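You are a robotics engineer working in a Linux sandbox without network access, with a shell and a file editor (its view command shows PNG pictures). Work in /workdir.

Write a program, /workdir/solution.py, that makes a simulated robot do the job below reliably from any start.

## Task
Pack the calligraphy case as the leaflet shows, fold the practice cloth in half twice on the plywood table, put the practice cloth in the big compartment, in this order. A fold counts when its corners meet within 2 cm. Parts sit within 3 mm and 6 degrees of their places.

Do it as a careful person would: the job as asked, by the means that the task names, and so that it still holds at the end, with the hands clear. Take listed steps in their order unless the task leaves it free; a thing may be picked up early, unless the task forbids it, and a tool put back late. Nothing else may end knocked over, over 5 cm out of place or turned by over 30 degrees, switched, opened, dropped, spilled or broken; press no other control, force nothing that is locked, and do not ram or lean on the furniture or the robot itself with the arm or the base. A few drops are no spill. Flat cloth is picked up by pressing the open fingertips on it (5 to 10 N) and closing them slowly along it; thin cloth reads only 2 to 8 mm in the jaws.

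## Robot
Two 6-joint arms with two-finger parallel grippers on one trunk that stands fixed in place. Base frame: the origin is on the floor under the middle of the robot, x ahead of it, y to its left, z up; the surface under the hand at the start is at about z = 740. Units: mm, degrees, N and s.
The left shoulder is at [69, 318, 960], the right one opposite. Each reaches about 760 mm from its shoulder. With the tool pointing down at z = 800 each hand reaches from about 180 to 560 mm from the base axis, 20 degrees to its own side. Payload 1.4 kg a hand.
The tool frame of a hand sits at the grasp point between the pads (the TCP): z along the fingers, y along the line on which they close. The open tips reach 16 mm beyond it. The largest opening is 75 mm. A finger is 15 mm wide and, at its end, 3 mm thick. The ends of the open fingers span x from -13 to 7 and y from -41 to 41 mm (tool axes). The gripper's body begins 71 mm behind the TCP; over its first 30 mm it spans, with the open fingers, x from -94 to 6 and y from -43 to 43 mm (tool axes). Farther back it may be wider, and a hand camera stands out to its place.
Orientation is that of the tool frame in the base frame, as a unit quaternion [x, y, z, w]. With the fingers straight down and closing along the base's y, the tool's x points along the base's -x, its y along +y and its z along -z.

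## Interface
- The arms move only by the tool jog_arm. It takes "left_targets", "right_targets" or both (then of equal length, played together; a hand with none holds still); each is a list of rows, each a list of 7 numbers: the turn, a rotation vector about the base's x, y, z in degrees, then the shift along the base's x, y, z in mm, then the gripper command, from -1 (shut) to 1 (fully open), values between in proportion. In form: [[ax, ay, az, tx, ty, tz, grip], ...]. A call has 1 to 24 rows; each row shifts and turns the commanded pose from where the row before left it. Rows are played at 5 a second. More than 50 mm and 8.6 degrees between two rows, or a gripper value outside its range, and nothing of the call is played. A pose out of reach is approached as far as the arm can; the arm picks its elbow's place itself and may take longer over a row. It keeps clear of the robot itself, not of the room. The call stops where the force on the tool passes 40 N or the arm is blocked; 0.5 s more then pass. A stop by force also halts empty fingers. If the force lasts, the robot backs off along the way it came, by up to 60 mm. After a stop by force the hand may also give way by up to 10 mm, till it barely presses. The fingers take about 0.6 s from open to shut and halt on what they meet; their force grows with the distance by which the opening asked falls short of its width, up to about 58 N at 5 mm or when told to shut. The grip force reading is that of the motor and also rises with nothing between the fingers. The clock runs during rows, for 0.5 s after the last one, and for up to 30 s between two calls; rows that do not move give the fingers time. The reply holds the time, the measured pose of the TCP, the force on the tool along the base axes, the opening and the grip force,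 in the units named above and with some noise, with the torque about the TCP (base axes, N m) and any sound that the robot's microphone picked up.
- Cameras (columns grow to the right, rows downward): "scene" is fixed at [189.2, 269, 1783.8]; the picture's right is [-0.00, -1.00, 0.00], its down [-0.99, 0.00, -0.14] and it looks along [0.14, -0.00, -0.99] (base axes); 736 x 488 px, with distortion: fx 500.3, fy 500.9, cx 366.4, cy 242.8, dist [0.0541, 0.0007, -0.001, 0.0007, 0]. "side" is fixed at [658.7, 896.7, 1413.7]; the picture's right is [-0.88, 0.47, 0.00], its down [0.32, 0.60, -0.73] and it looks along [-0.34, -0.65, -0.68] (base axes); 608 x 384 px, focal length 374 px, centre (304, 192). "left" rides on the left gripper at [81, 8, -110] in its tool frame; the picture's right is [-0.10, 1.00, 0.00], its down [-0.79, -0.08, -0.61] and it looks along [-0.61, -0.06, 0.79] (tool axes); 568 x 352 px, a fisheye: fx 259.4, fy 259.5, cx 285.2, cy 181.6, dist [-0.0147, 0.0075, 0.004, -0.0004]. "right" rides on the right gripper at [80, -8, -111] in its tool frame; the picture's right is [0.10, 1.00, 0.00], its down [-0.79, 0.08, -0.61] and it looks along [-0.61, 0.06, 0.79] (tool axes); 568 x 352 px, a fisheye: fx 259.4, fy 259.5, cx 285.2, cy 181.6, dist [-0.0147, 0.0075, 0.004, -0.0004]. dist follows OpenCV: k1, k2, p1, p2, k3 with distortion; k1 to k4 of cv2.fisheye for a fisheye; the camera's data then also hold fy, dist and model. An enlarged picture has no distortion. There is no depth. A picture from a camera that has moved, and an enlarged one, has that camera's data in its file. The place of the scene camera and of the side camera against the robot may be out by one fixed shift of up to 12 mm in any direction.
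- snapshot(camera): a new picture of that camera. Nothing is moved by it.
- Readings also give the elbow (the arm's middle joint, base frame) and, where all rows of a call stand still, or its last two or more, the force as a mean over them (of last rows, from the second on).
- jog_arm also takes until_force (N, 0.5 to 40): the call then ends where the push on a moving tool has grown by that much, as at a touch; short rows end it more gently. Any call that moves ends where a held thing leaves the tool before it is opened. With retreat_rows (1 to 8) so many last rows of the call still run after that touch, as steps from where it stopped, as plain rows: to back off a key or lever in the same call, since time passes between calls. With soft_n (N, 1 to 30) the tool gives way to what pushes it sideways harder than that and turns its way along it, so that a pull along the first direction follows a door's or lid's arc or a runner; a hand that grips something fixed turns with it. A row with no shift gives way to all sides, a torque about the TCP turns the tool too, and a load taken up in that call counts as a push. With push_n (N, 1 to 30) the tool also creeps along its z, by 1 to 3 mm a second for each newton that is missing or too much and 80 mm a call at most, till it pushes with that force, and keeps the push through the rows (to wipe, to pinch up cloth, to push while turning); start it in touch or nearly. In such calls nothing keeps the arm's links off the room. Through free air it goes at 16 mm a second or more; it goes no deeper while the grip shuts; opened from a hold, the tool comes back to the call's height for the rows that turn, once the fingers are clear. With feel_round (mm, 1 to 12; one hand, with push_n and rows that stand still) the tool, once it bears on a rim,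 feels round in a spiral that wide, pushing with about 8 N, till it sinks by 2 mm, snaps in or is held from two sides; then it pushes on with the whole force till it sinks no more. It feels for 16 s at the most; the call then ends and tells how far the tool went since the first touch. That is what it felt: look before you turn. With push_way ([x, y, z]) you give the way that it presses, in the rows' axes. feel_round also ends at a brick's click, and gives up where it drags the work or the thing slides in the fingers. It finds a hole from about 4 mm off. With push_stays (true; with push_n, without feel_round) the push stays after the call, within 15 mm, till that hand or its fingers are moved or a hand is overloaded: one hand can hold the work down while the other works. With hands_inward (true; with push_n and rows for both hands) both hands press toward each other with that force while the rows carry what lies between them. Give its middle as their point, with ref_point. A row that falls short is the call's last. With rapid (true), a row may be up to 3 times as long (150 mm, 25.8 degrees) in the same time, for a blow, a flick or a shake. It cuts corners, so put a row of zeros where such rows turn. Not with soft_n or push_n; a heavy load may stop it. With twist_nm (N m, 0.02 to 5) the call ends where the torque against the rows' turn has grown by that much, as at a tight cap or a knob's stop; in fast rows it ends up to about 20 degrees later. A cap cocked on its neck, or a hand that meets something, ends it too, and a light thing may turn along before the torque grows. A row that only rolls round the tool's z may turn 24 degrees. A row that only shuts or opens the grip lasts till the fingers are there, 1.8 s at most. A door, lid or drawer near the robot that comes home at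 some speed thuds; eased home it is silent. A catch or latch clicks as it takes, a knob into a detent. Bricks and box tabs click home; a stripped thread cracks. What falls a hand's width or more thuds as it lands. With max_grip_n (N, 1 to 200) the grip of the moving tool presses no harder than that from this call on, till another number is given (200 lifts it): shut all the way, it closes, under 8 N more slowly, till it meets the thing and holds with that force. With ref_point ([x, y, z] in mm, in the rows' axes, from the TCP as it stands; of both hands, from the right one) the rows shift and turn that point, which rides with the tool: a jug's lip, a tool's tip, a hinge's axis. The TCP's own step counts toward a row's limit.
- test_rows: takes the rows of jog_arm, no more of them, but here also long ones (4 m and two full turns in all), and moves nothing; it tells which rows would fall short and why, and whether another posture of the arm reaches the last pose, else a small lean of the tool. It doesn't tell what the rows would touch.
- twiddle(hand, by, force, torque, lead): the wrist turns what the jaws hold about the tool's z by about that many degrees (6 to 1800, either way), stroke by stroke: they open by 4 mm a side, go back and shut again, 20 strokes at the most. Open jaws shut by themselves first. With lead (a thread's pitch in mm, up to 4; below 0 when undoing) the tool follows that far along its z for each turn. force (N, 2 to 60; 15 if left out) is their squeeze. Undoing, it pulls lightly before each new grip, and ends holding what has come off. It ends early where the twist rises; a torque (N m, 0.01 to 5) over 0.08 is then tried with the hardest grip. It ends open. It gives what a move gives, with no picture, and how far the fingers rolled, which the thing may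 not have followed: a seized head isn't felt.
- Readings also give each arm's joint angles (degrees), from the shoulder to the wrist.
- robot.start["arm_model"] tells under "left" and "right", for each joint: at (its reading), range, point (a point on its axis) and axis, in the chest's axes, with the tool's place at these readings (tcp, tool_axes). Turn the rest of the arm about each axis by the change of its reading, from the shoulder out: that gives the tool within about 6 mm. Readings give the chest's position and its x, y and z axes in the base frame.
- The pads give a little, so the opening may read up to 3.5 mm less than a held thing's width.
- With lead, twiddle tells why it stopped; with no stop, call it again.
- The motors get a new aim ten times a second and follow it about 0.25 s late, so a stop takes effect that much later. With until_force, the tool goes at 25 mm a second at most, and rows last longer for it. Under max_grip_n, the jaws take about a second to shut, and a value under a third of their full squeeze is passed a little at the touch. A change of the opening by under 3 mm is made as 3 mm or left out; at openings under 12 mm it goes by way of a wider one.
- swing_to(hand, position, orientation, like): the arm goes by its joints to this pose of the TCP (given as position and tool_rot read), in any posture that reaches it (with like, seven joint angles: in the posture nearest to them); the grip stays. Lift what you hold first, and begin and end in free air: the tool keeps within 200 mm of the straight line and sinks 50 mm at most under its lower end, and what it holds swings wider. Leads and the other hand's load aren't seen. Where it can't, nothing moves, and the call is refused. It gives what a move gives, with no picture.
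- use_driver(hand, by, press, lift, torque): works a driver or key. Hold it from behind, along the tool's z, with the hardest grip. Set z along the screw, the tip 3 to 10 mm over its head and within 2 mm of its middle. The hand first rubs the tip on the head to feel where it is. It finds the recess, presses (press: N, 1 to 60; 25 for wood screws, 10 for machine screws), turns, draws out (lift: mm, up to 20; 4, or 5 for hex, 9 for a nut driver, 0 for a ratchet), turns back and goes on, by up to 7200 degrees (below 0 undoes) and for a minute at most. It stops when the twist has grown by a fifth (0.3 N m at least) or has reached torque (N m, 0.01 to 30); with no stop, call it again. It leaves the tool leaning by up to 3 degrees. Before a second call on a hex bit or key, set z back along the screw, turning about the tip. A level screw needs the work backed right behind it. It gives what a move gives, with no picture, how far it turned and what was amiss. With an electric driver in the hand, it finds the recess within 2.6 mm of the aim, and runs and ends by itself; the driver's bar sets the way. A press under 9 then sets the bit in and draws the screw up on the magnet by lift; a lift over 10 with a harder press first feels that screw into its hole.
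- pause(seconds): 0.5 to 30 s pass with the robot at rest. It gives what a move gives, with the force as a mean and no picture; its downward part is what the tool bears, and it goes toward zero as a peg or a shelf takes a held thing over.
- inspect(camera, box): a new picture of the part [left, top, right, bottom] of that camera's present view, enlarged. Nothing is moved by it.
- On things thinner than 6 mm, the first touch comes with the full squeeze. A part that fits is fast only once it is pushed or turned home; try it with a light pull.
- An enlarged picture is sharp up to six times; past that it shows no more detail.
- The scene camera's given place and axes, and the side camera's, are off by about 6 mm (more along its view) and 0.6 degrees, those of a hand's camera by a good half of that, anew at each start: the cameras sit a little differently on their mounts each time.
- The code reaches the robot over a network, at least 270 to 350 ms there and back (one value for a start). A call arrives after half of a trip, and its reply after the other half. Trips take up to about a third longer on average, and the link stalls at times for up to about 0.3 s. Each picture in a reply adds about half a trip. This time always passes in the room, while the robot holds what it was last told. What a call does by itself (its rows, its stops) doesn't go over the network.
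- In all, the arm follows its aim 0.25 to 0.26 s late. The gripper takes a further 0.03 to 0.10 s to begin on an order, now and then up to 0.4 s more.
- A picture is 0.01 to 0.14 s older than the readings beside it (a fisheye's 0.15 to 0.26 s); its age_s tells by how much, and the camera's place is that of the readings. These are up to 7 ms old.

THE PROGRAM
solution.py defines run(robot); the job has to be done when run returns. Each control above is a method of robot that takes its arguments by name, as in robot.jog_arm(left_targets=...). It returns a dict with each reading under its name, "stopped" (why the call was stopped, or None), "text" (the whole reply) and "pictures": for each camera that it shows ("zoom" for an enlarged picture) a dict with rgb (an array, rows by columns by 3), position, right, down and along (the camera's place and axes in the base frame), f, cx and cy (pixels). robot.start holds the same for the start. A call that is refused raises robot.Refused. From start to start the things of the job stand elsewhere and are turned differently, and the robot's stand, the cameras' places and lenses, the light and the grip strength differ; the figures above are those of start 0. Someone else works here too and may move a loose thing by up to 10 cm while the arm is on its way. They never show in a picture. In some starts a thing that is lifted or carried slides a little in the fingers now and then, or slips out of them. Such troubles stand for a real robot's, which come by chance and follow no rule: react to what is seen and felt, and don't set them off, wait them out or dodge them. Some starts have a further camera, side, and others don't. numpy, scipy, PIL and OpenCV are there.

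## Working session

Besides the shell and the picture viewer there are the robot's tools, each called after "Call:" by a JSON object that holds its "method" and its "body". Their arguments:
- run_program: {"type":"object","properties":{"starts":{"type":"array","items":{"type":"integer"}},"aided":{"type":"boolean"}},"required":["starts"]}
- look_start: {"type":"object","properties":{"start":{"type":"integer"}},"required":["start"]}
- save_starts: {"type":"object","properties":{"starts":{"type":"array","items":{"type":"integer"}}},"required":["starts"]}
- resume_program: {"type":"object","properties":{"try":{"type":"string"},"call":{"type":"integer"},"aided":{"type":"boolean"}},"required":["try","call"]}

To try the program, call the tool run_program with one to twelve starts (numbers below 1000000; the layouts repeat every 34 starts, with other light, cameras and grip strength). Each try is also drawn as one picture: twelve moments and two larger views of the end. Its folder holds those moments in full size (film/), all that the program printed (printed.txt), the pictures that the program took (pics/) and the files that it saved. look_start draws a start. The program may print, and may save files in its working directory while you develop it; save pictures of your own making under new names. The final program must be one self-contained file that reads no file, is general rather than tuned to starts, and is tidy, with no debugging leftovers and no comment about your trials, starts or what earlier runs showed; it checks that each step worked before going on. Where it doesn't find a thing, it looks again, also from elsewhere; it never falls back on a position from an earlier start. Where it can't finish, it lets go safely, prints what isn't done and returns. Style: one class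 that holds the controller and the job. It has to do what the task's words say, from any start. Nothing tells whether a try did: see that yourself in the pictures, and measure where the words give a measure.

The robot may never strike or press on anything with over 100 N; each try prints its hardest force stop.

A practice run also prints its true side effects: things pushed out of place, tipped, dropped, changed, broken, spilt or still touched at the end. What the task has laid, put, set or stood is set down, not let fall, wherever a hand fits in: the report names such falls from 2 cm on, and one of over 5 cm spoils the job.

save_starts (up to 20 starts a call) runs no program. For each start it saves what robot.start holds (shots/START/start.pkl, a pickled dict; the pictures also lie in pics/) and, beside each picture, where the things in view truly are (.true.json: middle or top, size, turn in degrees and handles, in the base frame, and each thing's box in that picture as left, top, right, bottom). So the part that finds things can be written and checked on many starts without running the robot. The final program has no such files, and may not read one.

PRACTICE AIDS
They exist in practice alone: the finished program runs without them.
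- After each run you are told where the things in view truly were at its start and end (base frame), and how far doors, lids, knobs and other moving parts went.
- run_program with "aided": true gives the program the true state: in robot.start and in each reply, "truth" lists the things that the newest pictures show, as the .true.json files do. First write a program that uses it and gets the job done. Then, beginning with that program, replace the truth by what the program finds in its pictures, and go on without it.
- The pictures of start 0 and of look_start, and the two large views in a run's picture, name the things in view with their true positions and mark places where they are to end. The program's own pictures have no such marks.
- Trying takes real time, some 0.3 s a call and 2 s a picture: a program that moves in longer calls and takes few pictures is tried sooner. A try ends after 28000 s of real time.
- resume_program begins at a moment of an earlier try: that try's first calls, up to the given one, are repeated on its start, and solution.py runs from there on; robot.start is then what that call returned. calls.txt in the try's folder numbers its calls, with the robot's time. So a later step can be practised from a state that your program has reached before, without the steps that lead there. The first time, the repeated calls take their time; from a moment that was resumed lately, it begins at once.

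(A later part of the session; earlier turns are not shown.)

```bash
cd /workdir; cat src/10_geometry.py src/40_control.py
```

```text
"""Pack the calligraphy case, fold the practice cloth twice and lay it in the big compartment.

The scene camera defines the world, with the table top at z = TABLE. Each arm is calibrated
against that world from what its own camera sees, and stays so through a Kalman filter. Things are
measured by fitting the edges of their solid models to the pictures. The left hand brings each part
to the big compartment, where the right hand takes it over and seats it. Both hands fold the cloth.

Units are mm, degrees and N. Poses are 4 x 4 matrices; most helpers also take stacks of them.
"""
from contextlib import suppress
from types import SimpleNamespace as Record

import cv2
import numpy as np
from scipy.spatial import ConvexHull
from scipy.spatial.transform import Rotation

cv2.setNumThreads(1)

X, Y, Z = 0, 1, 2
TABLE = 740.0
UP = np.array([0.0, 0.0, 1.0])


# ---------------------------------------------------------------------------------------- geometry

def norm(v):
    return np.linalg.norm(v, axis=-1)


def unit(v):
    return v / np.maximum(norm(v), 1e-9)[..., None]


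def turn(axis, angle):
    a = np.radians(np.asarray(angle, float))
    T = np.broadcast_to(np.eye(4), a.shape + (4, 4)).copy()
    i, j = (axis + 1) % 3, (axis + 2) % 3
    T[..., i, i] = T[..., j, j] = np.cos(a)
    T[..., j, i], T[..., i, j] = np.sin(a), -np.sin(a)
    return T


def shift(p):
    p = np.asarray(p, float)
    T = np.broadcast_to(np.eye(4), p.shape[:-1] + (4, 4)).copy()
    T[..., :3, 3] = p
    return T


def lift(height):
    return shift(np.multiply.outer(height, UP))


def origin(T):
    return T[..., :3, 3]


def inverse(T):
    out = np.broadcast_to(np.eye(4), T.shape).copy()
    out[..., :3, :3] = np.swapaxes(T[..., :3, :3], -1, -2)
    out[..., :3, 3] = -np.einsum('...ji,...j->...i', T[..., :3, :3], origin(T))
    return out


def apply(T, points):
    """One point or an array of points, carried by one pose or by each of a stack."""
    points = np.asarray(points, float)
    offset = origin(T) if points.ndim == 1 else origin(T)[..., None, :]
    return points @ np.swapaxes(T[..., :3, :3], -1, -2) + offset


def twist(v):
    """The pose of a rotation vector followed by a shift."""
    T = shift(v[3:])
    T[:3, :3] = Rotation.from_rotvec(v[:3], degrees=True).as_matrix()
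    return T


def untwist(T):
    turned = Rotation.from_matrix(T[..., :3, :3]).as_rotvec(degrees=True)
    return np.concatenate([turned, origin(T)], -1)


def heading(v):
    return np.degrees(np.arctan2(v[..., 1], v[..., 0]))


def angle_between(a, b):
    return np.degrees(np.arccos(np.clip((unit(a) * unit(b)).sum(-1), -1, 1)))


def grid(*axes):
    """All combinations of the given values, one array for each argument."""
    return [a.ravel() for a in np.meshgrid(*axes, indexing='ij')]


# -------------------------------------------------------------------------------------- kinematics

SIDE = {'left': 1, 'right': -1}
DOWN = turn(Y, 180)
JOINT_AXES = (Z, Y, Y, Y, X, Z)
LINKS = ((20, 0, 0), (0, 0, 264), (245, 0, 60), (0, 0, -74), (0, 0, 0))
WRIST = np.array([-44.0, 0.0, -166.3])
JOINT_LOW = np.array([-135.0, -84, -64, -173, -82, -113])
JOINT_HIGH = np.array([135.0, 113, 81, -7, 82, 113])
PARKED = np.array([75.0, 10, 0, -12, 0, 0])

# How far a command must lead a joint to move it against its friction, backward and forward, and
# the stiffness of the joints in N m a radian.
LEADS = np.array([[-0.35, -1.27, -0.9, -0.72, -0.72, -0.7], [0.35, 0.93, 0.66, 0.72, 0.72, 0.7]])
STIFFNESS = np.array([80.0, 80, 80, 10, 10, 10])

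# An arm's errors, six numbers each: joint offsets, their local part, bending under the hand's
# weight, backlash, the place of the shoulder and the place of the tool.
OFFSET, LOCAL, BEND, LASH, BASE, TOOL = (slice(k, k + 6) for k in range(0, 36, 6))
ERROR_MEAN = np.r_[np.zeros(12), 0, 0, 0, 0.65, 0.65, 0, -0.18, -0.1, -0.03, -0.2, -0.2, -0.45,
                   np.zeros(12)]
ERROR_SPREAD = np.r_[1, 1.5, 1.5, 2.5, 2, 2, 0.08, 0.1, 0.1, 0.2, 0.2, 0.25,
                     0, 0.05, 0.05, 0.25, 0.3, 0, 0.04, 0.05, 0.05, 0.1, 0.1, 0.2,
                     0.7, 0.9, 0.3, 9, 6, 5, 0.4, 0.4, 0.4, 2, 2, 4]


def shoulder(hand):
    return np.array([60.0, 300.0 * SIDE[hand], 960.0])


def chain(hand, q):
    """The frames of the six joints and of the tool."""
    frames = [shift(shoulder(hand)) @ turn(Z, q[..., 0])]
    for j, link in enumerate(LINKS, 1):
        frames.append(frames[-1] @ shift(link) @ turn(JOINT_AXES[j], q[..., j]))
    return frames + [frames[-1] @ DOWN @ shift(-WRIST)]


def forward(hand, q):
    return chain(hand, q)[-1]


def backward(hand, T):
    """The joint angles of a tool pose, with the elbow up; NaN out of reach."""
    wrist = apply(T, WRIST) - shoulder(hand)
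    azimuth = heading(wrist)
    M = turn(Z, -azimuth) @ T @ DOWN
    sway = np.arcsin(np.clip(-M[..., 1, 2], -1, 1))
    pitch = np.arctan2(M[..., 0, 2], M[..., 2, 2])
    roll = np.arctan2(M[..., 1, 0], M[..., 1, 1])
    out = norm(wrist[..., :2]) - 20 + 74 * np.sin(pitch)
    up = wrist[..., 2] + 74 * np.cos(pitch)
    upper, fore, span = 264.0, np.hypot(245, 60), np.hypot(out, up)
    with np.errstate(invalid='ignore'):
        rise = np.arccos((upper ** 2 + span ** 2 - fore ** 2) / (2 * upper * span))
        bend = np.arccos((upper ** 2 + fore ** 2 - span ** 2) / (2 * upper * fore))
    q1 = np.pi / 2 - np.arctan2(up, out) - rise
    q2 = np.pi / 2 + np.arctan2(60, 245) - bend
    return np.degrees(np.stack([np.radians(azimuth), q1, q2, pitch - q1 - q2, sway, roll], -1))


def levers(hand, q, point):
    """How far a point in tool axes rises for a radian of each joint."""
    frames = chain(hand, q)
    point = apply(frames[-1], point)
    return np.stack([np.cross(F[..., :3, axis], point - origin(F))[..., 2]
                     for F, axis in zip(frames, JOINT_AXES)], -1)


def joint_errors(hand, q, errors):
    """What the links' true angles differ from the readings by, backlash aside."""
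    return errors[OFFSET] + errors[LOCAL] - errors[BEND] * levers(hand, q, WRIST + 75 * UP) / 100


def stand(hand, errors):
    return shift(shoulder(hand)) @ twist(errors[BASE]) @ shift(-shoulder(hand))


def true_pose(hand, links, errors):
    """Where the tool truly is at these true angles of the links."""
    return stand(hand, errors) @ forward(hand, links) @ twist(errors[TOOL])


def true_links(hand, T, errors):
    return backward(hand, inverse(stand(hand, errors)) @ T @ inverse(twist(errors[TOOL])))


def hand_pose(position, yaw=0, tilt=0):
    """The tool turned by yaw from closing along y, its fingers tilted away from its camera."""
    return shift(position) @ turn(Z, yaw) @ turn(Y, -np.asarray(tilt, float)) @ DOWN


class Job:
    """The controller of the robot and the job that it does."""

    def __init__(self, robot):
        self.robot = robot
        self.random = np.random.default_rng(0)
        self.arms = {hand: self.new_arm(hand) for hand in SIDE}
        self.overhead = Record(pose=camera_pose(robot.start['pictures']['scene']))
        self.whites = {}
        self.case, self.board, self.rails, self.leaflet = (
            Record(shape=shape, pose=None) for shape in (CASE, BOARD, RAILS, LEAFLET))
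        self.trunk = Record(shape=TRUNK, pose=np.eye(4))
        self.table = None
        self.parts = make_parts()

    # ---------------------------------------------------------------------------------------- arms

    def new_arm(self, hand):
        start = self.robot.start
        pose = self.read_pose(start, hand)
        mount = inverse(pose) @ camera_pose(start['pictures'][hand])
        return Record(command=pose, q=backward(hand, pose), slack=np.zeros(6), grip=1.0,
                      gap=start[hand + '_finger_gap'], errors=ERROR_MEAN.copy(),
                      doubt=np.diag(ERROR_SPREAD ** 2), leads=LEADS.copy(), given_mount=mount,
                      mount=mount, held=None, hold=None, astray=False)

    @staticmethod
    def read_pose(reply, hand):
        T = shift(reply[hand + '_position'])
        T[:3, :3] = Rotation.from_quat(reply[hand + '_tool_rot']).as_matrix()
        return T

    def links(self, hand, errors=None):
        """The true angles of an arm's links."""
        arm = self.arms[hand]
        errors = arm.errors if errors is None else errors
        return arm.q + joint_errors(hand, arm.q, errors) + errors[LASH] * arm.slack

    def tool(self, hand):
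        return true_pose(hand, self.links(hand), self.arms[hand].errors)

    def readings_for(self, hand, links):
        errors = self.arms[hand].errors
        return links - joint_errors(hand, links - joint_errors(hand, links, errors), errors)

    def reach_margin(self, hand, T):
        """Degrees left to the nearest joint limit at these tool poses; negative out of reach."""
        errors = self.arms[hand].errors
        q = true_links(hand, T, errors) - errors[OFFSET]
        return np.nan_to_num(np.minimum(q - JOINT_LOW, JOINT_HIGH - q).min(-1), nan=-90.0)

    def note(self, reply):
        """Take over the readings of a reply. The local calibration fades with the way gone."""
        for hand, arm in self.arms.items():
            q = backward(hand, self.read_pose(reply, hand))
            gone = q - arm.q
            arm.q, arm.gap = q, reply[hand + '_finger_gap']
            kept = np.ones(36)
            kept[LOCAL] = np.exp(-norm(gone) / 50 - min(norm(gone), 1) / 12)
            arm.errors = arm.errors * kept
            arm.doubt = arm.doubt * np.outer(kept, kept) + np.diag((1 - kept ** 2) * ERROR_SPREAD ** 2)
        return reply

    def swing(self, hand, T):
        """Go through free air to a pose as it is read; this also fixes the commanded pose."""
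        arm = self.arms[hand]
        before = arm.q
        self.note(self.robot.swing_to(hand=hand, position=origin(T).tolist(),
                                      orientation=Rotation.from_matrix(T[:3, :3]).as_quat().tolist()))
        arm.command, arm.astray = T, False
        arm.slack = np.clip(arm.slack + (arm.q - before) / 0.25, -1, 1)

    @staticmethod
    def rows(start, poses, grip):
        before = np.concatenate([start[None], poses[:-1]])
        return np.c_[untwist(poses @ inverse(before))[:, :3], origin(poses) - origin(before),
                     np.broadcast_to(grip, len(poses))]

    def send(self, commands, grips=None, **options):
        """Play commanded poses, a row each, for one hand or both. False if they fell short.

        A stop makes the measured poses the commanded ones, for both arms.
        """
        rows = {hand: self.rows(self.arms[hand].command, poses, (grips or {}).get(hand, self.arms[hand].grip))
                for hand, poses in commands.items()}
        count = len(next(iter(commands.values())))
        for part in np.array_split(np.arange(count), -(-count // 24)):
            reply = self.note(self.robot.jog_arm(
                **{hand + '_targets': rows[hand][part].tolist() for hand in rows}, **options))
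            short = 'out of reach' in reply['text']
            for hand, arm in self.arms.items():
                if hand in rows:
                    arm.command, arm.grip = commands[hand][part[-1]], float(rows[hand][part[-1], 6])
                    arm.astray |= short or 'push_n' in options
                if reply['stopped'] or short and hand in rows:
                    arm.command = forward(hand, arm.q)
            if reply['stopped'] or short:
                return False
        return True

    def allowed(self, hand, T):
        """Whether the robot would let the tool go to a pose; it keeps well clear of its own body."""
        arm = self.arms[hand]
        aim = self.readings_for(hand, true_links(hand, shift((-4, 0, 0)) @ T, arm.errors))
        if np.isnan(aim).any():
            return True
        poses = forward(hand, np.linspace(backward(hand, arm.command), aim, 7)[1:])
        reply = self.robot.test_rows(**{hand + '_targets': self.rows(arm.command, poses, arm.grip).tolist()})
        return "robot's body" not in reply['text']

    def move(self, paths, pace=30.0, grips=None, learn=False):
        """Take one hand or both through true tool poses, by at most pace mm a row.

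        Each joint's command leads it by its friction and by what the load makes it sag, so that it
        arrives where it should. Slow moves through free air can teach the leads.
        """
        ways, counts = {}, 1
        for hand, path in paths.items():
            way = true_links(hand, np.reshape(path, (-1, 4, 4)), self.arms[hand].errors)
            if self.reach_margin(hand, np.reshape(path, (-1, 4, 4))).min() < -2.5:
                raise RuntimeError(f'a pose is out of the {hand} arm\'s reach')
            ways[hand] = way = np.vstack([self.links(hand), way])
            poses = forward(hand, way)
            steps = untwist(inverse(poses[:-1]) @ poses[1:])
            need = np.max([norm(steps[:, 3:]), 5 * norm(steps[:, :3]),
                           4 * np.abs(np.diff(way, axis=0)).max(1)], 0)
            counts = np.maximum(counts, np.ceil(need / pace).astype(int))
        aims = {}
        for hand, way in ways.items():
            arm = self.arms[hand]
            links = np.vstack([np.linspace(a, b, n + 1)[1:] for a, b, n in zip(way, way[1:], counts)])
            sense, offsets = np.zeros(6), []
            for leg in np.diff(way, axis=0):
                sense = np.where(np.abs(leg) > 0.04, np.sign(leg), sense)
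                arm.slack = np.where(sense == 0, arm.slack, sense)
                lead = (arm.leads[0] * (1 - sense) + arm.leads[1] * (1 + sense)) / 2
                offsets.append(lead - arm.errors[LASH] * arm.slack)
            aim = self.readings_for(hand, links) + np.repeat(offsets, counts, 0)
            if arm.held:
                torque = arm.held.mass * 9.81 * levers(hand, links, origin(arm.hold)) / 1000
                aim += np.degrees(torque / STIFFNESS)
            aim = np.clip(aim, JOINT_LOW + 0.3, JOINT_HIGH - 0.3)
            aims[hand] = np.vstack([backward(hand, arm.command), aim, aim[-1]])
        done = self.send(self.within_row_limits(aims), grips)
        for hand, way in ways.items():
            leg, short = way[-1] - way[-2], np.clip(way[-1] - self.links(hand), -0.6, 0.6)
            if done and learn:
                leads = self.arms[hand].leads + 0.35 * short * np.array([leg < -0.3, leg > 0.3])
                self.arms[hand].leads = LEADS * np.clip(leads / LEADS, 0.5, 1.7)
        return done

    @staticmethod
    def within_row_limits(aims):
        """Commanded poses along joint angles, with every step that is too long for a row halved."""
        while True:
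            poses = {hand: forward(hand, q) for hand, q in aims.items()}
            steps = np.array([untwist(inverse(T[:-1]) @ T[1:]) for T in poses.values()])
            long = np.flatnonzero(((norm(steps[..., :3]) > 8.4) | (norm(steps[..., 3:]) > 49)).any(0))
            if not len(long):
                return {hand: T[1:] for hand, T in poses.items()}
            aims = {hand: np.insert(q, long + 1, (q[long] + q[long + 1]) / 2, 0)
                    for hand, q in aims.items()}

    def set_gap(self, hand, gap, rows=1, **options):
        """Open or shut the fingers to a gap, over so many rows, with the arm at rest."""
        arm = self.arms[hand]
        grips = np.linspace(arm.grip, np.clip(gap / 37.5 - 1, -1, 1), rows + 1)[1:]
        return self.send({hand: np.repeat(arm.command[None], rows, 0)}, {hand: grips}, **options)

    def bodies(self, but=None):
        """The things whose places are known."""
        things = [self.case, self.board, self.rails, *self.parts]
        return [thing for thing in things if thing.pose is not None and thing is not but]

    def obstacles(self, but=None):
        return widened(height_field([*self.bodies(but), self.leaflet, self.trunk]), 2)

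    def raised(self, hand, T, height):
        """The pose that much higher, and tilted or drawn inward where the arm needs that."""
        bearing = turn(Z, heading(origin(T) - shoulder(hand)))
        lean, inward = grid(np.arange(-30, 61, 2), (0, 0.3, 0.6))
        poses = (shift(origin(T)) @ bearing @ shift(height * np.c_[-inward, 0 * lean, 1 + 0 * lean])
                 @ turn(Y, -lean) @ inverse(bearing) @ shift(-origin(T)) @ T)
        cost = np.abs(lean) + 60 * inward - 100 * np.minimum(self.reach_margin(hand, poses), 2.5)
        return poses[cost.argmin()]

    def route(self, hand, T):
        """The lowest and straightest way to a pose that keeps the hand and its load clear."""
        arm, here = self.arms[hand], self.tool(hand)
        field = self.obstacles(arm.held)
        points = hand_points(arm.gap, 75 - arm.gap)[0]
        if arm.held:
            points = np.vstack([points, apply(arm.hold, arm.held.skin[:300])])
        best = (-np.inf, None)
        for rise, inward in sorted(zip(*grid(np.arange(0, 200, 10), (0, 50, 100, 150))), key=sum):
            level = min(here[2, 3], T[2, 3]) + rise
            path = [self.raised(hand, E, level - E[2, 3]) if level > E[2, 3] else E for E in (here, T)]
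            if inward:
                middle = true_pose(hand, true_links(hand, np.array(path), arm.errors).mean(0), arm.errors)
                path.insert(1, shift(inward * unit((shoulder(hand) - origin(middle)) * (1, 1, 0))) @ middle)
            if self.reach_margin(hand, np.array(path)).min() > -2:
                links = true_links(hand, np.array(path), arm.errors)
                way = np.linspace(links[:-1], links[1:], 24).reshape(-1, 6)
                room = headroom(field, apply(true_pose(hand, way, arm.errors), points)).min()
                if room > best[0] + 3 or room > 16:
                    best = room, path
                if room > 16:
                    break
        return [*(best[1] or []), T]

    def travel(self, hand, T, gap=None):
        """Go to a pose through free air. If the command has gone astray, fix it on arrival."""
        arm = self.arms[hand]
        grips = None if gap is None else {hand: min(gap / 37.5 - 1, 1)}
        done = self.move({hand: self.route(hand, T)}, 24 if arm.held else 36, grips)
        if done and (arm.astray or norm(origin(self.tool(hand) - T)) > 9):
            with suppress(self.robot.Refused):
                self.swing(hand, forward(hand, arm.q))
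        return done

    def park(self, hand, bearing=PARKED[0]):
        """Take an arm out of the way, to its own side."""
        q = np.r_[SIDE[hand] * bearing, PARKED[1:]]
        arm = self.arms[hand]
        if np.abs(arm.q - q)[1:4].max() > 8 or SIDE[hand] * arm.q[0] < bearing - 8:
            self.travel(hand, true_pose(hand, q, arm.errors))

    # ------------------------------------------------------------------------------------- cameras

    def white(self, camera, picture):
        if camera not in self.whites:
            self.whites[camera] = white_point(picture['rgb'])
        return self.whites[camera]

    def scene_view(self, centre=None, width=None):
        """A picture from above: all of it, or enlarged so that it spans width mm about a point."""
        if centre is None:
            picture = self.robot.snapshot(camera='scene')['pictures']['scene']
            return make_view(picture, self.overhead, white=self.white('scene', picture))
        lens = self.robot.start['pictures']['scene']
        size = np.array(lens['rgb'].shape[1::-1], float)
        seen = apply(inverse(self.overhead.pose), centre)
        box = size * np.clip(width * lens['f'] / seen[2] / size[0], 1 / 6, 1)
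        corner = np.clip(pixels(lens, seen) - box / 2, 0, size - box)
        reply = self.robot.inspect(camera='scene', box=np.r_[corner, corner + box].astype(int).tolist())
        picture = reply['pictures']['zoom']
        given = inverse(camera_pose(lens)) @ camera_pose(picture)
        return make_view(picture, self.overhead, given, self.whites['scene'])

    def hand_view(self, hand):
        """A picture from a hand at rest, on a carrier that stands for the tool."""
        arm = self.arms[hand]
        for _ in range(4):
            picture = self.robot.snapshot(camera=hand)['pictures'][hand]
            pose = camera_pose(picture) @ inverse(arm.given_mount)
            crept = norm(origin(pose) - origin(forward(hand, arm.q)))
            arm.q = backward(hand, pose)
            if crept < 1.0:
                break
        return make_view(picture, Record(pose=self.tool(hand)), arm.mount, self.white(hand, picture),
                         [gripper_blocker(arm.gap)])

    def tool_doubt(self, hand):
        """How the tool's pose varies with the arm's errors, and the covariance that results."""
        arm = self.arms[hand]
        back = inverse(self.tool(hand))
        varied = [true_pose(hand, self.links(hand, e), e) for e in arm.errors + 0.01 * np.eye(36)]
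        slope = untwist(back @ np.array(varied)).T / 0.01
        return slope, slope @ arm.doubt @ slope.T + np.diag([0.02] * 3 + [0.05] * 3) ** 2

    def localise(self, hand, view, landmarks, others=()):
        """Find the tool's pose from the landmarks in its picture and calibrate the arm with it."""
        arm, tool = self.arms[hand], view.carrier
        slope, doubt = self.tool_doubt(hand)
        expected, best = tool.pose, None
        spread = np.sqrt(np.diag(doubt))
        blur = view.picture['f'] * (np.radians(spread[:3].max()) + spread[3:].max() / 250)
        span = float(np.clip(2 * blur, 4, 30))
        for attempt in range(16 if span > 10 else 4):
            scatter = self.random.multivariate_normal(np.zeros(6), doubt) * min(attempt, 2) * 0.6
            tool.pose = expected @ twist(scatter)
            if span > 10 or attempt:
                u, v = np.degrees(best_slide(view, landmarks, max(span, 10), others) / view.picture['f'])
                tool.pose = tool.pose @ view.mount @ twist([v, -u, 0, 0, 0, 0]) @ inverse(view.mount)
            reaches = [r for r in (10, 7, 5) if r < span or attempt] + [4, 3, 2]
            fit = align([view], landmarks, [unknown(tool, doubt, expected)], reaches, others, 6)
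            fit.met, fit.pose = fit.share @ fit.count / max(fit.count.sum(), 1), tool.pose
            if best is None or fit.met > best.met:
                best = fit
            if best.met > 0.75:
                break
        found = best.met > 0.6 and best.count.sum() > 40
        if found:
            gain = arm.doubt @ slope.T
            weight = best.information @ np.linalg.inv(np.eye(6) + doubt @ best.information)
            arm.errors = arm.errors + gain @ np.linalg.solve(doubt, untwist(inverse(expected) @ best.pose))
            left = arm.doubt - gain @ weight @ gain.T
            arm.doubt = (left + left.T) / 2
        tool.pose = self.tool(hand)
        return found

    def find_mount(self, hand, picture):
        """Fit the camera's place on the hand to the outline of the fingers."""
        arm = self.arms[hand]
        fingers = Record(shape=finger_outline(arm.gap), pose=np.eye(4))
        camera = Record(pose=None)
        view, best = make_view(picture, camera), (0, arm.mount)
        for depth in (0, 3, -3):
            camera.pose = arm.given_mount @ lift(depth)
            slide = best_slide(view, [fingers], 16, spacing=3) * 115 / picture['f']
            camera.pose = camera.pose @ shift([*-slide, 0])
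            prior = unknown(camera, [0.3] * 3 + [3] * 3, arm.given_mount)
            fit = align([view], [fingers], [prior], [6, 4, 3, 2, 2], spacing=2)
            best = max(best, (fit.share[0], camera.pose), key=lambda pair: pair[0])
        arm.mount = best[1]
        return best[0]

    # --------------------------------------------------------------------------- case, board, arms

    def find_furniture(self):
        """Locate the case and the board; their known sizes also set the scene camera right."""
        flat = [1e-3, 1e-3, 3, 20, 20, 1e-3]
        given = self.overhead.pose
        for _ in range(3):
            whole = self.scene_view()
            self.case.pose = find_slab(whole, 240, 366, 24, lambda rgb: tints(rgb)[..., 0])
            self.board.pose = find_slab(whole, 330, 240, BOARD_TOP, lambda rgb: tints(rgb) @ (-1, 1, 0))
            bodies = [self.case, self.board]
            unknowns = [unknown(body, flat) for body in bodies]
            unknowns.append(unknown(self.overhead, [0.5, 0.5, 0.4, 4, 4, 8], given))
            align([whole], bodies, unknowns, [4, 3, 2, 2], spacing=3)
            views = [self.scene_view(origin(body.pose), 600) for body in bodies]
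            fit = align(views, bodies, unknowns, [4, 3, 2, 2], spacing=3)
            if fit.share.min() > 0.55:
                self.rails.pose = self.board.pose
                self.leaflet.pose = find_leaflet(whole, self.case)
                self.table = find_table(whole, bodies)
                return whole
        raise RuntimeError('the case or the parts board was not found')

    def landmarks(self):
        return [self.case, self.board]

    def gaze(self, hand, target, height, swivel=0.0, tilt=10.0):
        """A tool pose at a height over the table, with the camera looking toward the target."""
        yaw = heading(target - shoulder(hand))
        for back in range(0, 400, 20):
            place = apply(turn(Z, yaw), (-back, 0, 0)) + (*target[:2], TABLE + height)
            T = hand_pose(place, yaw + swivel, tilt)
            if self.reach_margin(hand, T) > 4:
                break
        return T

    def calibrate(self, hand):
        """Show the case to an arm's camera from several poses, then the board to the left one."""
        side, case, board = SIDE[hand], self.case.pose, self.board.pose
        stops = [(apply(case, (-40, 60 * side, 0)), 190, 0, 10),
                 (apply(case, (-60, 40 + 90 * side, 0)), 140, 40 * side, 25),
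                 (apply(case, (-30, 70 + 130 * side, 0)), 130, -30 * side, 0)]
        if hand == 'left':
            stops += [(apply(board, (-30, -60, 0)), 190, 0, 10), (apply(board, (0, 0, 0)), 160, 40, 25)]
        found = 0
        for number, stop in enumerate(stops):
            self.swing(hand, self.gaze(hand, *stop))
            self.note(self.robot.pause(seconds=1.0))
            view = self.hand_view(hand)
            if not number:
                self.find_mount(hand, view.picture)
                view.mount = self.arms[hand].mount
            found += self.localise(hand, view, self.landmarks(), self.bodies())
        if found < 2:
            raise RuntimeError(f'the {hand} camera does not recognise the case')
```

```bash
cd /workdir; cat dev/lab.py dev/t43.py dev/trace_.py dev/rig.py; tail -30 dev/t49.py
```

```text
from trace_ import *
import re
def start_number(): return int(re.search(r'start(\d+)',os.getcwd()).group(1))
BALLS=np.array([(0,0,0,22),(-22,0,-38,36),(-44,0,-92,62),(81,0,-110,24),(40,0,-105,14)],float)
def balls(hand,T):
    F=chain(hand,backward(hand,T)); e,b,w=(origin(F[k]) for k in(2,3,4))
    P=np.concatenate([np.stack([e+t*(b-e) for t in(0,.25,.5,.75,1)]+[w],-2),apply(T,BALLS[:,:3])],-2)
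    return P,np.r_[55,45,45,45,55,55,BALLS[:,3]]
def tip(point,yaw,tilt):
    T=hand_pose(np.zeros(3),yaw,tilt); return shift(point)@lift(5.6*np.abs(T[...,2,0]))@T@lift(-16)
TILTS=np.arange(-40,41,5)
class Lab(Job):
    shots=0
    def setup(s):
        for hand in SIDE: s.swing(hand, forward(hand, PARKED * [SIDE[hand], 1, 1, 1, 1, 1]))
        s.find_furniture()
        c=s.true('calligraphy case',s.robot.start['truth']); 
        s.tw=s.case.pose@inverse(shift([*c['centre'][:2],740])) if c else s.case.pose@inverse(shift([*(np.array(s.true('big compartment')['top'][:2])-(0,95)),740]))
        for h in ('right','left'): s.calibrate(h); s.park(h,20)
    def true(s,name,t=None):
        x=[x for x in (t or STATE.truth) if x['name']==name]; return x[0] if x else None
    def corners(s): return apply(s.tw,s.true('practice cloth')['own_corners'])
    def shot(s,tag,centre=None,width=600,cam='scene'):
        if cam=='scene': p=s.scene_view(centre,width).picture
        elif cam=='side':
            if 'side' not in s.robot.start['pictures']: return
            L=s.robot.start['pictures']['side']; X_=apply(inverse(camera_pose(L)),centre); size=np.array(L['rgb'].shape[1::-1]); box=size*min(1,width*L['f']/X_[2]/size[0]); c=np.clip(pixels(L,X_)-box/2,0,size-box)
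            p=s.robot.inspect(camera='side',box=np.r_[c,c+box].astype(int).tolist())['pictures']['zoom']
        else: p=s.robot.snapshot(camera=cam)['pictures'][cam]
        cv2.imwrite(f'x{s.shots:02d}_{tag}.png',p['rgb'][:,:,::-1]); s.shots+=1
        c=s.true('practice cloth')
        if c and cam in('scene','left'): log('CLOTH',tag,s.corners().round().astype(int).tolist(),c.get('lies_open'),c['top_z'])
    def note(s,r): s.last=r; return Job.note(s,r)
    def options(s,hand,C,y,field,level):
        spin,tilt=grid((90,-90),TILTS); T=C@tip((0,y,0),spin,tilt); extra=0
        if not level:
            bearing=turn(Z,heading(apply(C,(0,y,0))-shoulder(hand))); lean=np.array([0,8,16,24,-10,-20]); P=shift(apply(C,(0,y,0)))@bearing
            T=(P@turn(Y,-lean)@inverse(P))[:,None]@T; extra=(lean[:,None]/8)**2
        else: T=T[None]
        pts,keep=hand_points(40); pts=pts[pts[:,2]<-50]
        m=np.minimum(s.reach_margin(hand,T),s.reach_margin(hand,lift(15)@T)); room=headroom(field,apply(T,pts)).min(-1)
        cost=np.where((m>3)&(room>10),(tilt/12)**2+np.maximum(0,10-m)+extra,np.inf); k=cost.argmin(0); n=np.arange(len(spin))
        return T[k,n],cost[k,n]
    def pair(s,C,half,field,level=False):
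        """cost[spinL,spinR], poses"""
        (TL,cl),(TR,cr)=s.options('left',C,half,field,level),s.options('right',C,-half,field,level)
        PL,r=balls('left',TL); PR,_=balls('right',TR)
        d=(norm(PL[:,None,:,None]-PR[None,:,None,:])-r[:,None]-r).min((2,3)); n=len(TILTS)
        c=np.nan_to_num(cl[:,None]+cr+np.where(d>15,np.maximum(0,40-d)/3,np.inf),nan=np.inf,posinf=np.inf)
        out={}
        for a in(0,1):
            for b in(0,1):
                cc=c[a*n:a*n+n,b*n:b*n+n]; i,j=np.unravel_index(cc.argmin(),cc.shape); out[a,b]=cc[i,j],{'left':TL[a*n+i],'right':TR[b*n+j]},(TILTS[i],TILTS[j])
        return out
    def field(s): return np.maximum(height_field([s.case,s.board,s.rails,s.leaflet]),widened(height_field([s.trunk]),14))
    def choreo(s,frames,half):
        F=s.field(); P=[s.pair(C,half,F,k==0) for k,C in enumerate(frames)]
        key=min(P[0],key=lambda k:sum(p[k][0] for p in P))
        return sum(p[key][0] for p in P),[p[key][1] for p in P],(key,[tuple(map(int,p[key][2])) for p in P])
    def press(s,hands,force):
        cmds={}
        for h in hands:
            arm=s.arms[h]; q=backward(h,arm.command); d=-np.degrees(force*levers(h,arm.q,16*UP)/1000/np.array([50,50,50,6.5,6.5,6.5]))
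            cmds[h]=forward(h,q+np.array([.25,.5,.75,1,1,1,1])[:,None]*d)
        r=s.send(cmds)
        for h in hands: log('press',h,r,'F',s.last.get(h+'_mean force'),'tip',apply(s.tool(h),16*UP).round(1),'lead',(backward(h,s.arms[h].command)-s.arms[h].q).round(1))
    def fingers(s,hands,gap,rows):
        r=s.send({h:np.repeat(s.arms[h].command[None],rows,0) for h in hands},{h:np.linspace(s.arms[h].grip,gap/37.5-1,rows+1)[1:] for h in hands})
        log('fingers',gap,r,[s.arms[h].gap for h in hands],[apply(s.tool(h),16*UP).round(1) for h in hands]); return r
    def pinch(s,poses,gap,force,rows=7):
        g={h:gap/37.5-1 for h in poses}
        for h,T in poses.items():
            s.travel(h,s.raised(h,T,60),gap); s.look(h)
        s.move({h:[lift(18)@T,lift(8)@T] for h,T in poses.items()},10,g,learn=True)
        s.move({h:T for h,T in poses.items()},4)
        s.press(poses,force)
        for h in poses: s.shot('press_'+h,cam=h)
        s.fingers(poses,0,rows)
        for h in poses: s.shot('shut_'+h,cam=h)
        s.move({h:[lift(2)@s.tool(h),s.raised(h,s.tool(h),25)] for h in poses},8)
        log('HELD',{h:s.arms[h].gap for h in poses})
        for h in poses: s.shot('up_'+h,cam=h)
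def hang_path(C0,C1,side,L):
    a,b=heading(C0[:3,0]),heading(C1[:3,0]); S=C1@shift((side*(L+15),0,0)); H=L+12
    fr=[C0,lift(H/2)@C0,lift(H)@C0]
    for t in np.linspace(0,1,2+int(abs(a-b)/30))[1:]: fr.append(shift(origin(C0)*(1-t)+origin(S)*t+H*UP)@turn(Z,a+(b-a)*t))
    n=len(fr)
    fr+=[C1@shift((side*(L/2+12),0,L/2+6)),C1@shift((side*14,0,10)),C1@shift((0,0,5))]
    return fr,n

class Lab2(Lab):
    def rub(s,hands,gap,force,slides=None,step=6):
        """press and bring the fingers to a gap, the tool sliding by slides[h] per mm of closing"""
        stops=0
        for _ in range(5):
            n=max(2,int(np.ceil(max(abs(s.arms[h].gap-gap) for h in hands)/step))); cmds={}; grips={}
            for h in hands:
                arm=s.arms[h]; d=-np.degrees(force*levers(h,arm.q,16*UP)/1000/STIFFNESS); t=np.r_[0,0,0,0,0,np.arange(1,n+1)/n,1]
                v=np.zeros(3) if slides is None else slides[h]
                way=backward(h,shift(np.outer(t*(arm.gap-gap),v)+np.outer(np.arange(len(t))%2,0.3*UP))@forward(h,arm.q))
                now=backward(h,arm.command)-arm.q; ramp=np.minimum(1,np.arange(1,len(t)+1)/3)[:,None]
                cmds[h]=forward(h,way+now+(d-now)*ramp); grips[h]=(arm.gap+(gap-arm.gap)*t)/37.5-1
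            t0=STATE.t; r=s.send(cmds,grips)
            log('rub',gap,r,[s.arms[h].gap for h in hands],'dt',round(STATE.t-t0,1),[apply(s.tool(h),16*UP).round(1) for h in hands],[s.last.get(h+'_contact_force') for h in hands])
            if r: break
        return r
    def land(s,poses,gap):
        g={h:gap/37.5-1 for h in poses}
        s.move({h:[lift(18)@T,lift(8)@T] for h,T in poses.items()},10,g,learn=True)
        s.move({h:T for h,T in poses.items()},4)
from world import *
import pickle
def job_for(k):
    t=truth(k); W=world(t)
    class R: start=start(k)
    j=Job(R); j.case,j.board,j.rails=W.case,W.board,W.rails; j.leaflet.pose=None
    L=[x for x in t if 'leaflet' in x['name']]
    j.obstacles=lambda but=None: widened(height_field([*j.bodies(but),j.trunk]),2)
    for p in j.parts:
        p.pose=j.seats(p)[0]; p.packed=True
    j.C=np.array([x for x in t if x['name']=='practice cloth'][0]['own_corners'])*[1,1,0]+[0,0,741]
    return j
def ang(p,frames):
    return {h[0]:[int(angle_between(T[:3,2],-UP)) for T in p.paths[h]] for h in SIDE} if np.isfinite(p.cost) else ''
if __name__=='__main__':
  seen=set()
  for k in range(34):
    j=job_for(k); cx,cy=origin(j.case.pose)[:2].round()
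    if (cx,cy) in seen: continue
    seen.add((cx,cy)); C0=shift(j.C.mean(0))@turn(Z,-1.4); out=[]
    x0=max(cx-175,215)
    for th,side in((-90,1),(-90,-1),(-75,1),(-75,-1)):
        # side=+1: flaps toward frame +x = -y (toward the case)
        ext=(274*abs(np.cos(np.radians(th)))+171*abs(np.sin(np.radians(th))))/2; ex=(274*abs(np.sin(np.radians(th)))+171*abs(np.cos(np.radians(th))))/2
        H=shift((x0+ex,cy+188+24+ext,741))@turn(Z,th); E=H@shift((-side*85,0,0))
        p=j.duet(draping(C0,E,171,side),274-28)
        F=H@turn(Z,90); q=j.duet([F],171-32)
        out.append(f'{p.cost:.0f}/{q.cost:.0f}')
    print(k,(int(cx),int(cy)),*out,flush=True)
"""dev only: logging of the part handling"""
from rig import *
import rig
def tru(name):
    t=STATE.truth if isinstance(STATE.truth,list) else STATE.truth.get('things',[]) if STATE.truth else []
    key={'beige brush':'beige writing brush','brown brush':'brown writing brush','paperweight':'brass paperweight','paste pot':'seal paste pot','ink stone':'ink stone','pot cover':'paste pot cover','stone cover':'ink stone cover','seal':'stone seal','ink bottle':'black ink bottle'}.get(name)
    return [(x['centre'],x['yaw'],x['tilt']) for x in t if x['name']==key]
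def pose(T): return 'None' if T is None else f'{origin(T).round(1)} yaw {heading(T[:3,0]):.1f} lean {angle_between(T[:3,2],UP):.1f}'
def save(view,bodies,tag,others=(),scale=2):
    os.makedirs('ov',exist_ok=True); cv2.imwrite(f'ov/{STATE.n:04d}_{tag}.jpg',draw(view,[b for b in bodies if b.pose is not None],scale,others),[cv2.IMWRITE_JPEG_QUALITY,88])
def rec(r,part,view,spot,reach,field,others,expected=None):
    log('recognise',part.name,f'merit {r.merit:.2f}',[(round(float(f.edges),2),round(float(f.colour),2)) for f in r.fits[:5]],pose(r.pose),'moved',None if expected is None else (origin(r.pose)-origin(expected)).round(1),'true',tru(part.name))
    if expected is not None: save(view,[part],'rec',others)
after(M,'recognise',rec)
def planned(r,s,part): 
    T=part.pose@r.entry.pose; log('PLAN',part.name,r.hand,'grasp',origin(r.grasp.pose).round(1),'cost',r.grasp.cost,'' if r.entry is r.grasp else 'ASKEW %s'%untwist(inverse(r.grasp.pose)@r.entry.pose).round(),'tool',origin(T).round(),'tilt',round(angle_between(T[:3,2],-UP)),'q',true_links(r.hand,T,s.arms[r.hand].errors).round())
after(Job,'plan',planned)
after(Job,'destination',lambda r,s,part,plan:log('dest',pose(inverse(s.case.pose)@r[0]),r[1]))
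after(Job,'pick',lambda r,s,part,plan:log('PICK',part.name,r,'gap',s.arms[plan.hand].gap))
def pre_hold(s,hand,view,resting=False): return s.arms[hand].hold,time.process_time()
def held(r,p,s,hand,view,resting=False):
    arm=s.arms[hand]; part=arm.held; d=untwist(arm.hold@inverse(p[0])); d[3:]=origin(arm.hold)-origin(p[0])
    txt=''
    if hand=='right' and not resting:
        f=s.misfit(part,part.pose); txt=f'beside {f.beside:.2f} above {f.above:.1f} off {untwist(inverse(f.seat)@part.pose)}'
    log('hold',hand,r,LAST.fit.count,LAST.fit.share,'change',d,txt,'cpu',round(time.process_time()-p[1],2),'true',tru(part.name),'est',pose(part.pose)); save(view,[part,s.case,s.board],'hold',s.bodies(part))
after(Job,'measure_hold',held,pre_hold)
after(Job,'insert',lambda r,s,hand,part:log('INSERT',part.name,r))
def packed(r,s,part):
    f=s.misfit(part,part.pose); log('PACKED',part.name,f'beside {f.beside:.2f} above {f.above:.2f}')
after(Job,'pack',packed)
after(Job,'set_gap',lambda r,s,hand,gap,*a,**k:log('gap',hand,gap,'->',s.arms[hand].gap))
after(Job,'survey',lambda r,s:log('SURVEY',[(p.name,None if p.pose is None else origin(p.pose).round().tolist()) for p in s.parts if not p.packed]))
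def guarded(robot,fn):
    robot=Recorder(robot); job=STATE.job=Job(robot)
    try: fn(job)
    except Exception as e:
        log(traceback.format_exc()); print('FAILED',repr(e)[:200],'at call',STATE.n)
after(Job,'aim',lambda r,s,hand,part,seat:log('aim mm',(r[0]*r[1])[[1,3,4,5]]))
def checkpoint(job,tag):
    d={k:v for k,v in vars(job).items() if k!='robot'}; pickle.dump((d,job.robot.start),open(f'ck_{STATE.n}_{tag}.pkl','wb'))
def restore(job,f):
    d,start=pickle.load(open(f,'rb')); new=make_parts()
    for p,o in zip(new,d['parts']): p.pose,p.packed=o.pose,o.packed
    for k,shape in (('case',CASE),('board',BOARD),('rails',RAILS),('leaflet',LEAFLET),('trunk',TRUNK)): d[k].shape=shape
    d['parts']=new; vars(job).update(d); job.robot.start=start
"""dev only: recording proxy, replay, tracing, drawing"""
import os
os.environ['OMP_NUM_THREADS']=os.environ['OPENBLAS_NUM_THREADS']='1'
import sys,pickle,time,copy,functools,traceback,numpy as np,cv2
sys.path.insert(0,'/workdir/dev')
import main as M
from main import *
np.set_printoptions(precision=2,suppress=True,linewidth=220)
def pack(r):
    r=dict(r); r['pictures']={k:{**p,'rgb':cv2.imencode('.png',p['rgb'],[cv2.IMWRITE_PNG_COMPRESSION,1])[1]} for k,p in (r.get('pictures') or {}).items()}; return r
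def unpack(r):
    r=dict(r); r['pictures']={k:{**p,'rgb':cv2.imdecode(p['rgb'],1)} for k,p in (r.get('pictures') or {}).items()}; return r
STATE=Record(f=None,n=0,t=0,truth={},depth=0,job=None)
def log(*a):
    print(f'[{STATE.n:3d} {STATE.t:5.0f}]'+' '*STATE.depth,*a,file=STATE.f or sys.stdout,flush=True)
def seen(r):
    STATE.t=r.get('time_s',STATE.t)
    if r.get('truth'): STATE.truth=r['truth']
class Recorder:
    def __init__(s,robot):
        s.robot=robot; s.start=robot.start; s.Refused=robot.Refused; s.f=open('calls.pkl','wb'); pickle.dump(('start',{},pack(s.start)),s.f); STATE.f=open('log.txt','w'); seen(s.start)
    def __getattr__(s,name):
        def call(**kw):
            try: r=getattr(s.robot,name)(**kw)
            except s.Refused as e:
                log('REFUSED',name,e); pickle.dump((name,kw,str(e)),s.f); s.f.flush(); raise
            STATE.n+=1; seen(r); pickle.dump((name,kw,pack(r)),s.f); s.f.flush()
            if r.get('stopped') or 'out of reach' in r.get('text',''): log('STOP',name,r['text'][:300].replace('\n',' | '))
            return r
        return call
def calls(d):
    f=open(d+'/calls.pkl','rb'); out=[]
    while True:
        try: out.append(pickle.load(f))
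        except (EOFError,pickle.UnpicklingError): return out
class Done(BaseException): pass
class Replay:
    class Refused(Exception): pass
    def __init__(s,d,until=None): s.c=calls(d); s.start=unpack(s.c[0][2]); s.k=0; s.until=until; STATE.n=0; seen(s.start)
    def __getattr__(s,name):
        def call(**kw):
            s.k+=1
            if s.k>=len(s.c) or s.c[s.k][0]!=name or (s.until and STATE.n>=s.until): raise Done(s.k,name)
            r=s.c[s.k][2]
            if isinstance(r,str): raise s.Refused(r)
            STATE.n+=1; seen(r); return unpack(r)
        return call
def after(owner,name,fn,before=None):
    old=getattr(owner,name); static=isinstance(getattr(owner,'__dict__',{}).get(name),staticmethod)
    @functools.wraps(old)
    def new(*a,**k):
        pre=before(*a,**k) if before else None
        r=old(*a,**k)
        try: fn(r,*a,**k) if not before else fn(r,pre,*a,**k)
        except Exception: log('trace error',traceback.format_exc())
        return r
    setattr(owner,name,staticmethod(new) if static else new)
def draw(view,bodies,scale=1,others=(),colour=(0,255,0)):
    im=cv2.resize(view.picture['rgb'][:,:,::-1],None,fx=scale,fy=scale,interpolation=cv2.INTER_CUBIC)
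    for b in bodies:
        for u in outline(view,b,3/scale,[*bodies,*others]).uv: cv2.circle(im,tuple(int(round(x*16)) for x in (u+.5)*scale-.5),8,colour,-1,cv2.LINE_AA,4)
    return im
LAST=Record(fit=None,n=0)
def keep(r,*a,**k): LAST.fit=r; LAST.n+=1
after(M,'align',keep)
def pre(s,hand,view,*a,**k): LAST.n=0; return view.carrier.pose,time.process_time(),np.sqrt(np.diag(s.tool_doubt(hand)[1]))
after(Job,'localise',lambda r,p,s,hand,view,*a,**k:log('localise',hand,r,'tries',LAST.n,LAST.fit.count,LAST.fit.share,'corr',untwist(inverse(p[0])@view.carrier.pose),'sd',p[2],'cpu',round(time.process_time()-p[1],2)),pre)
after(Job,'find_mount',lambda r,s,hand,*a:log('mount',hand,r,origin(s.arms[hand].mount),untwist(inverse(s.arms[hand].given_mount)@s.arms[hand].mount)))
after(Job,'find_furniture',lambda r,s:log('case',untwist(s.case.pose),'board',untwist(s.board.pose),LAST.fit.share,'cam',untwist(inverse(camera_pose(s.robot.start['pictures']['scene']))@s.overhead.pose)))
def moved(r,s,paths,*a,**k):
    for h,p in paths.items():
        T=np.reshape(p,(-1,4,4))[-1]; N=s.tool(h); arm=s.arms[h]
        log('move',h,'' if r else 'STOPPED','to',origin(T).round(1),'err',(origin(N)-origin(T)).round(1),untwist(N@inverse(T))[:3].round(1),'lead',(backward(h,arm.command)-arm.q).round(1),'gap',arm.gap)
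after(Job,'move',moved)
exec(open('t48.py').read().split('def alt')[0])
def alt(view,case,w,names,d):
    def paper(rgb): return (w*likeness(rgb, view.white, names) - likeness(rgb, view.white, ['plywood'])) / d
    x, y = origin(case.pose)[:2]
    return find_slab(view, 30, 420, 5, paper, 3, (x + 135, y - 300), (x + 380, y + 900))@shift((-15,0,0))
V=[(.5,['white'],5),(.3,['white'],4.5)]
bad={i:[] for i in range(len(V))}
for name,p,k in views():
    t=truth(k); L=[x for x in t if 'leaflet' in x['name']]
    v=make_view(p,Record(pose=camera_pose(p)),white=white_point(p['rgb'])); W=world(t); R=[alt(v,W.case,*a) for a in V]
    T=shift([*L[0]['centre'][:2],740])@turn(Z,L[0]['yaw']+90)@shift((-92,0,0)) if L else find_leaflet(v,W.case)
    for i,r in enumerate(R):
        e=untwist(inverse(T)@r)
        if abs(e[2])>4 or abs(e[3])>16 or abs(e[4])>25: bad[i].append((name,bool(L),*e[2:5].round().astype(int).tolist()))
[print(i,b) for i,b in bad.items()]
```

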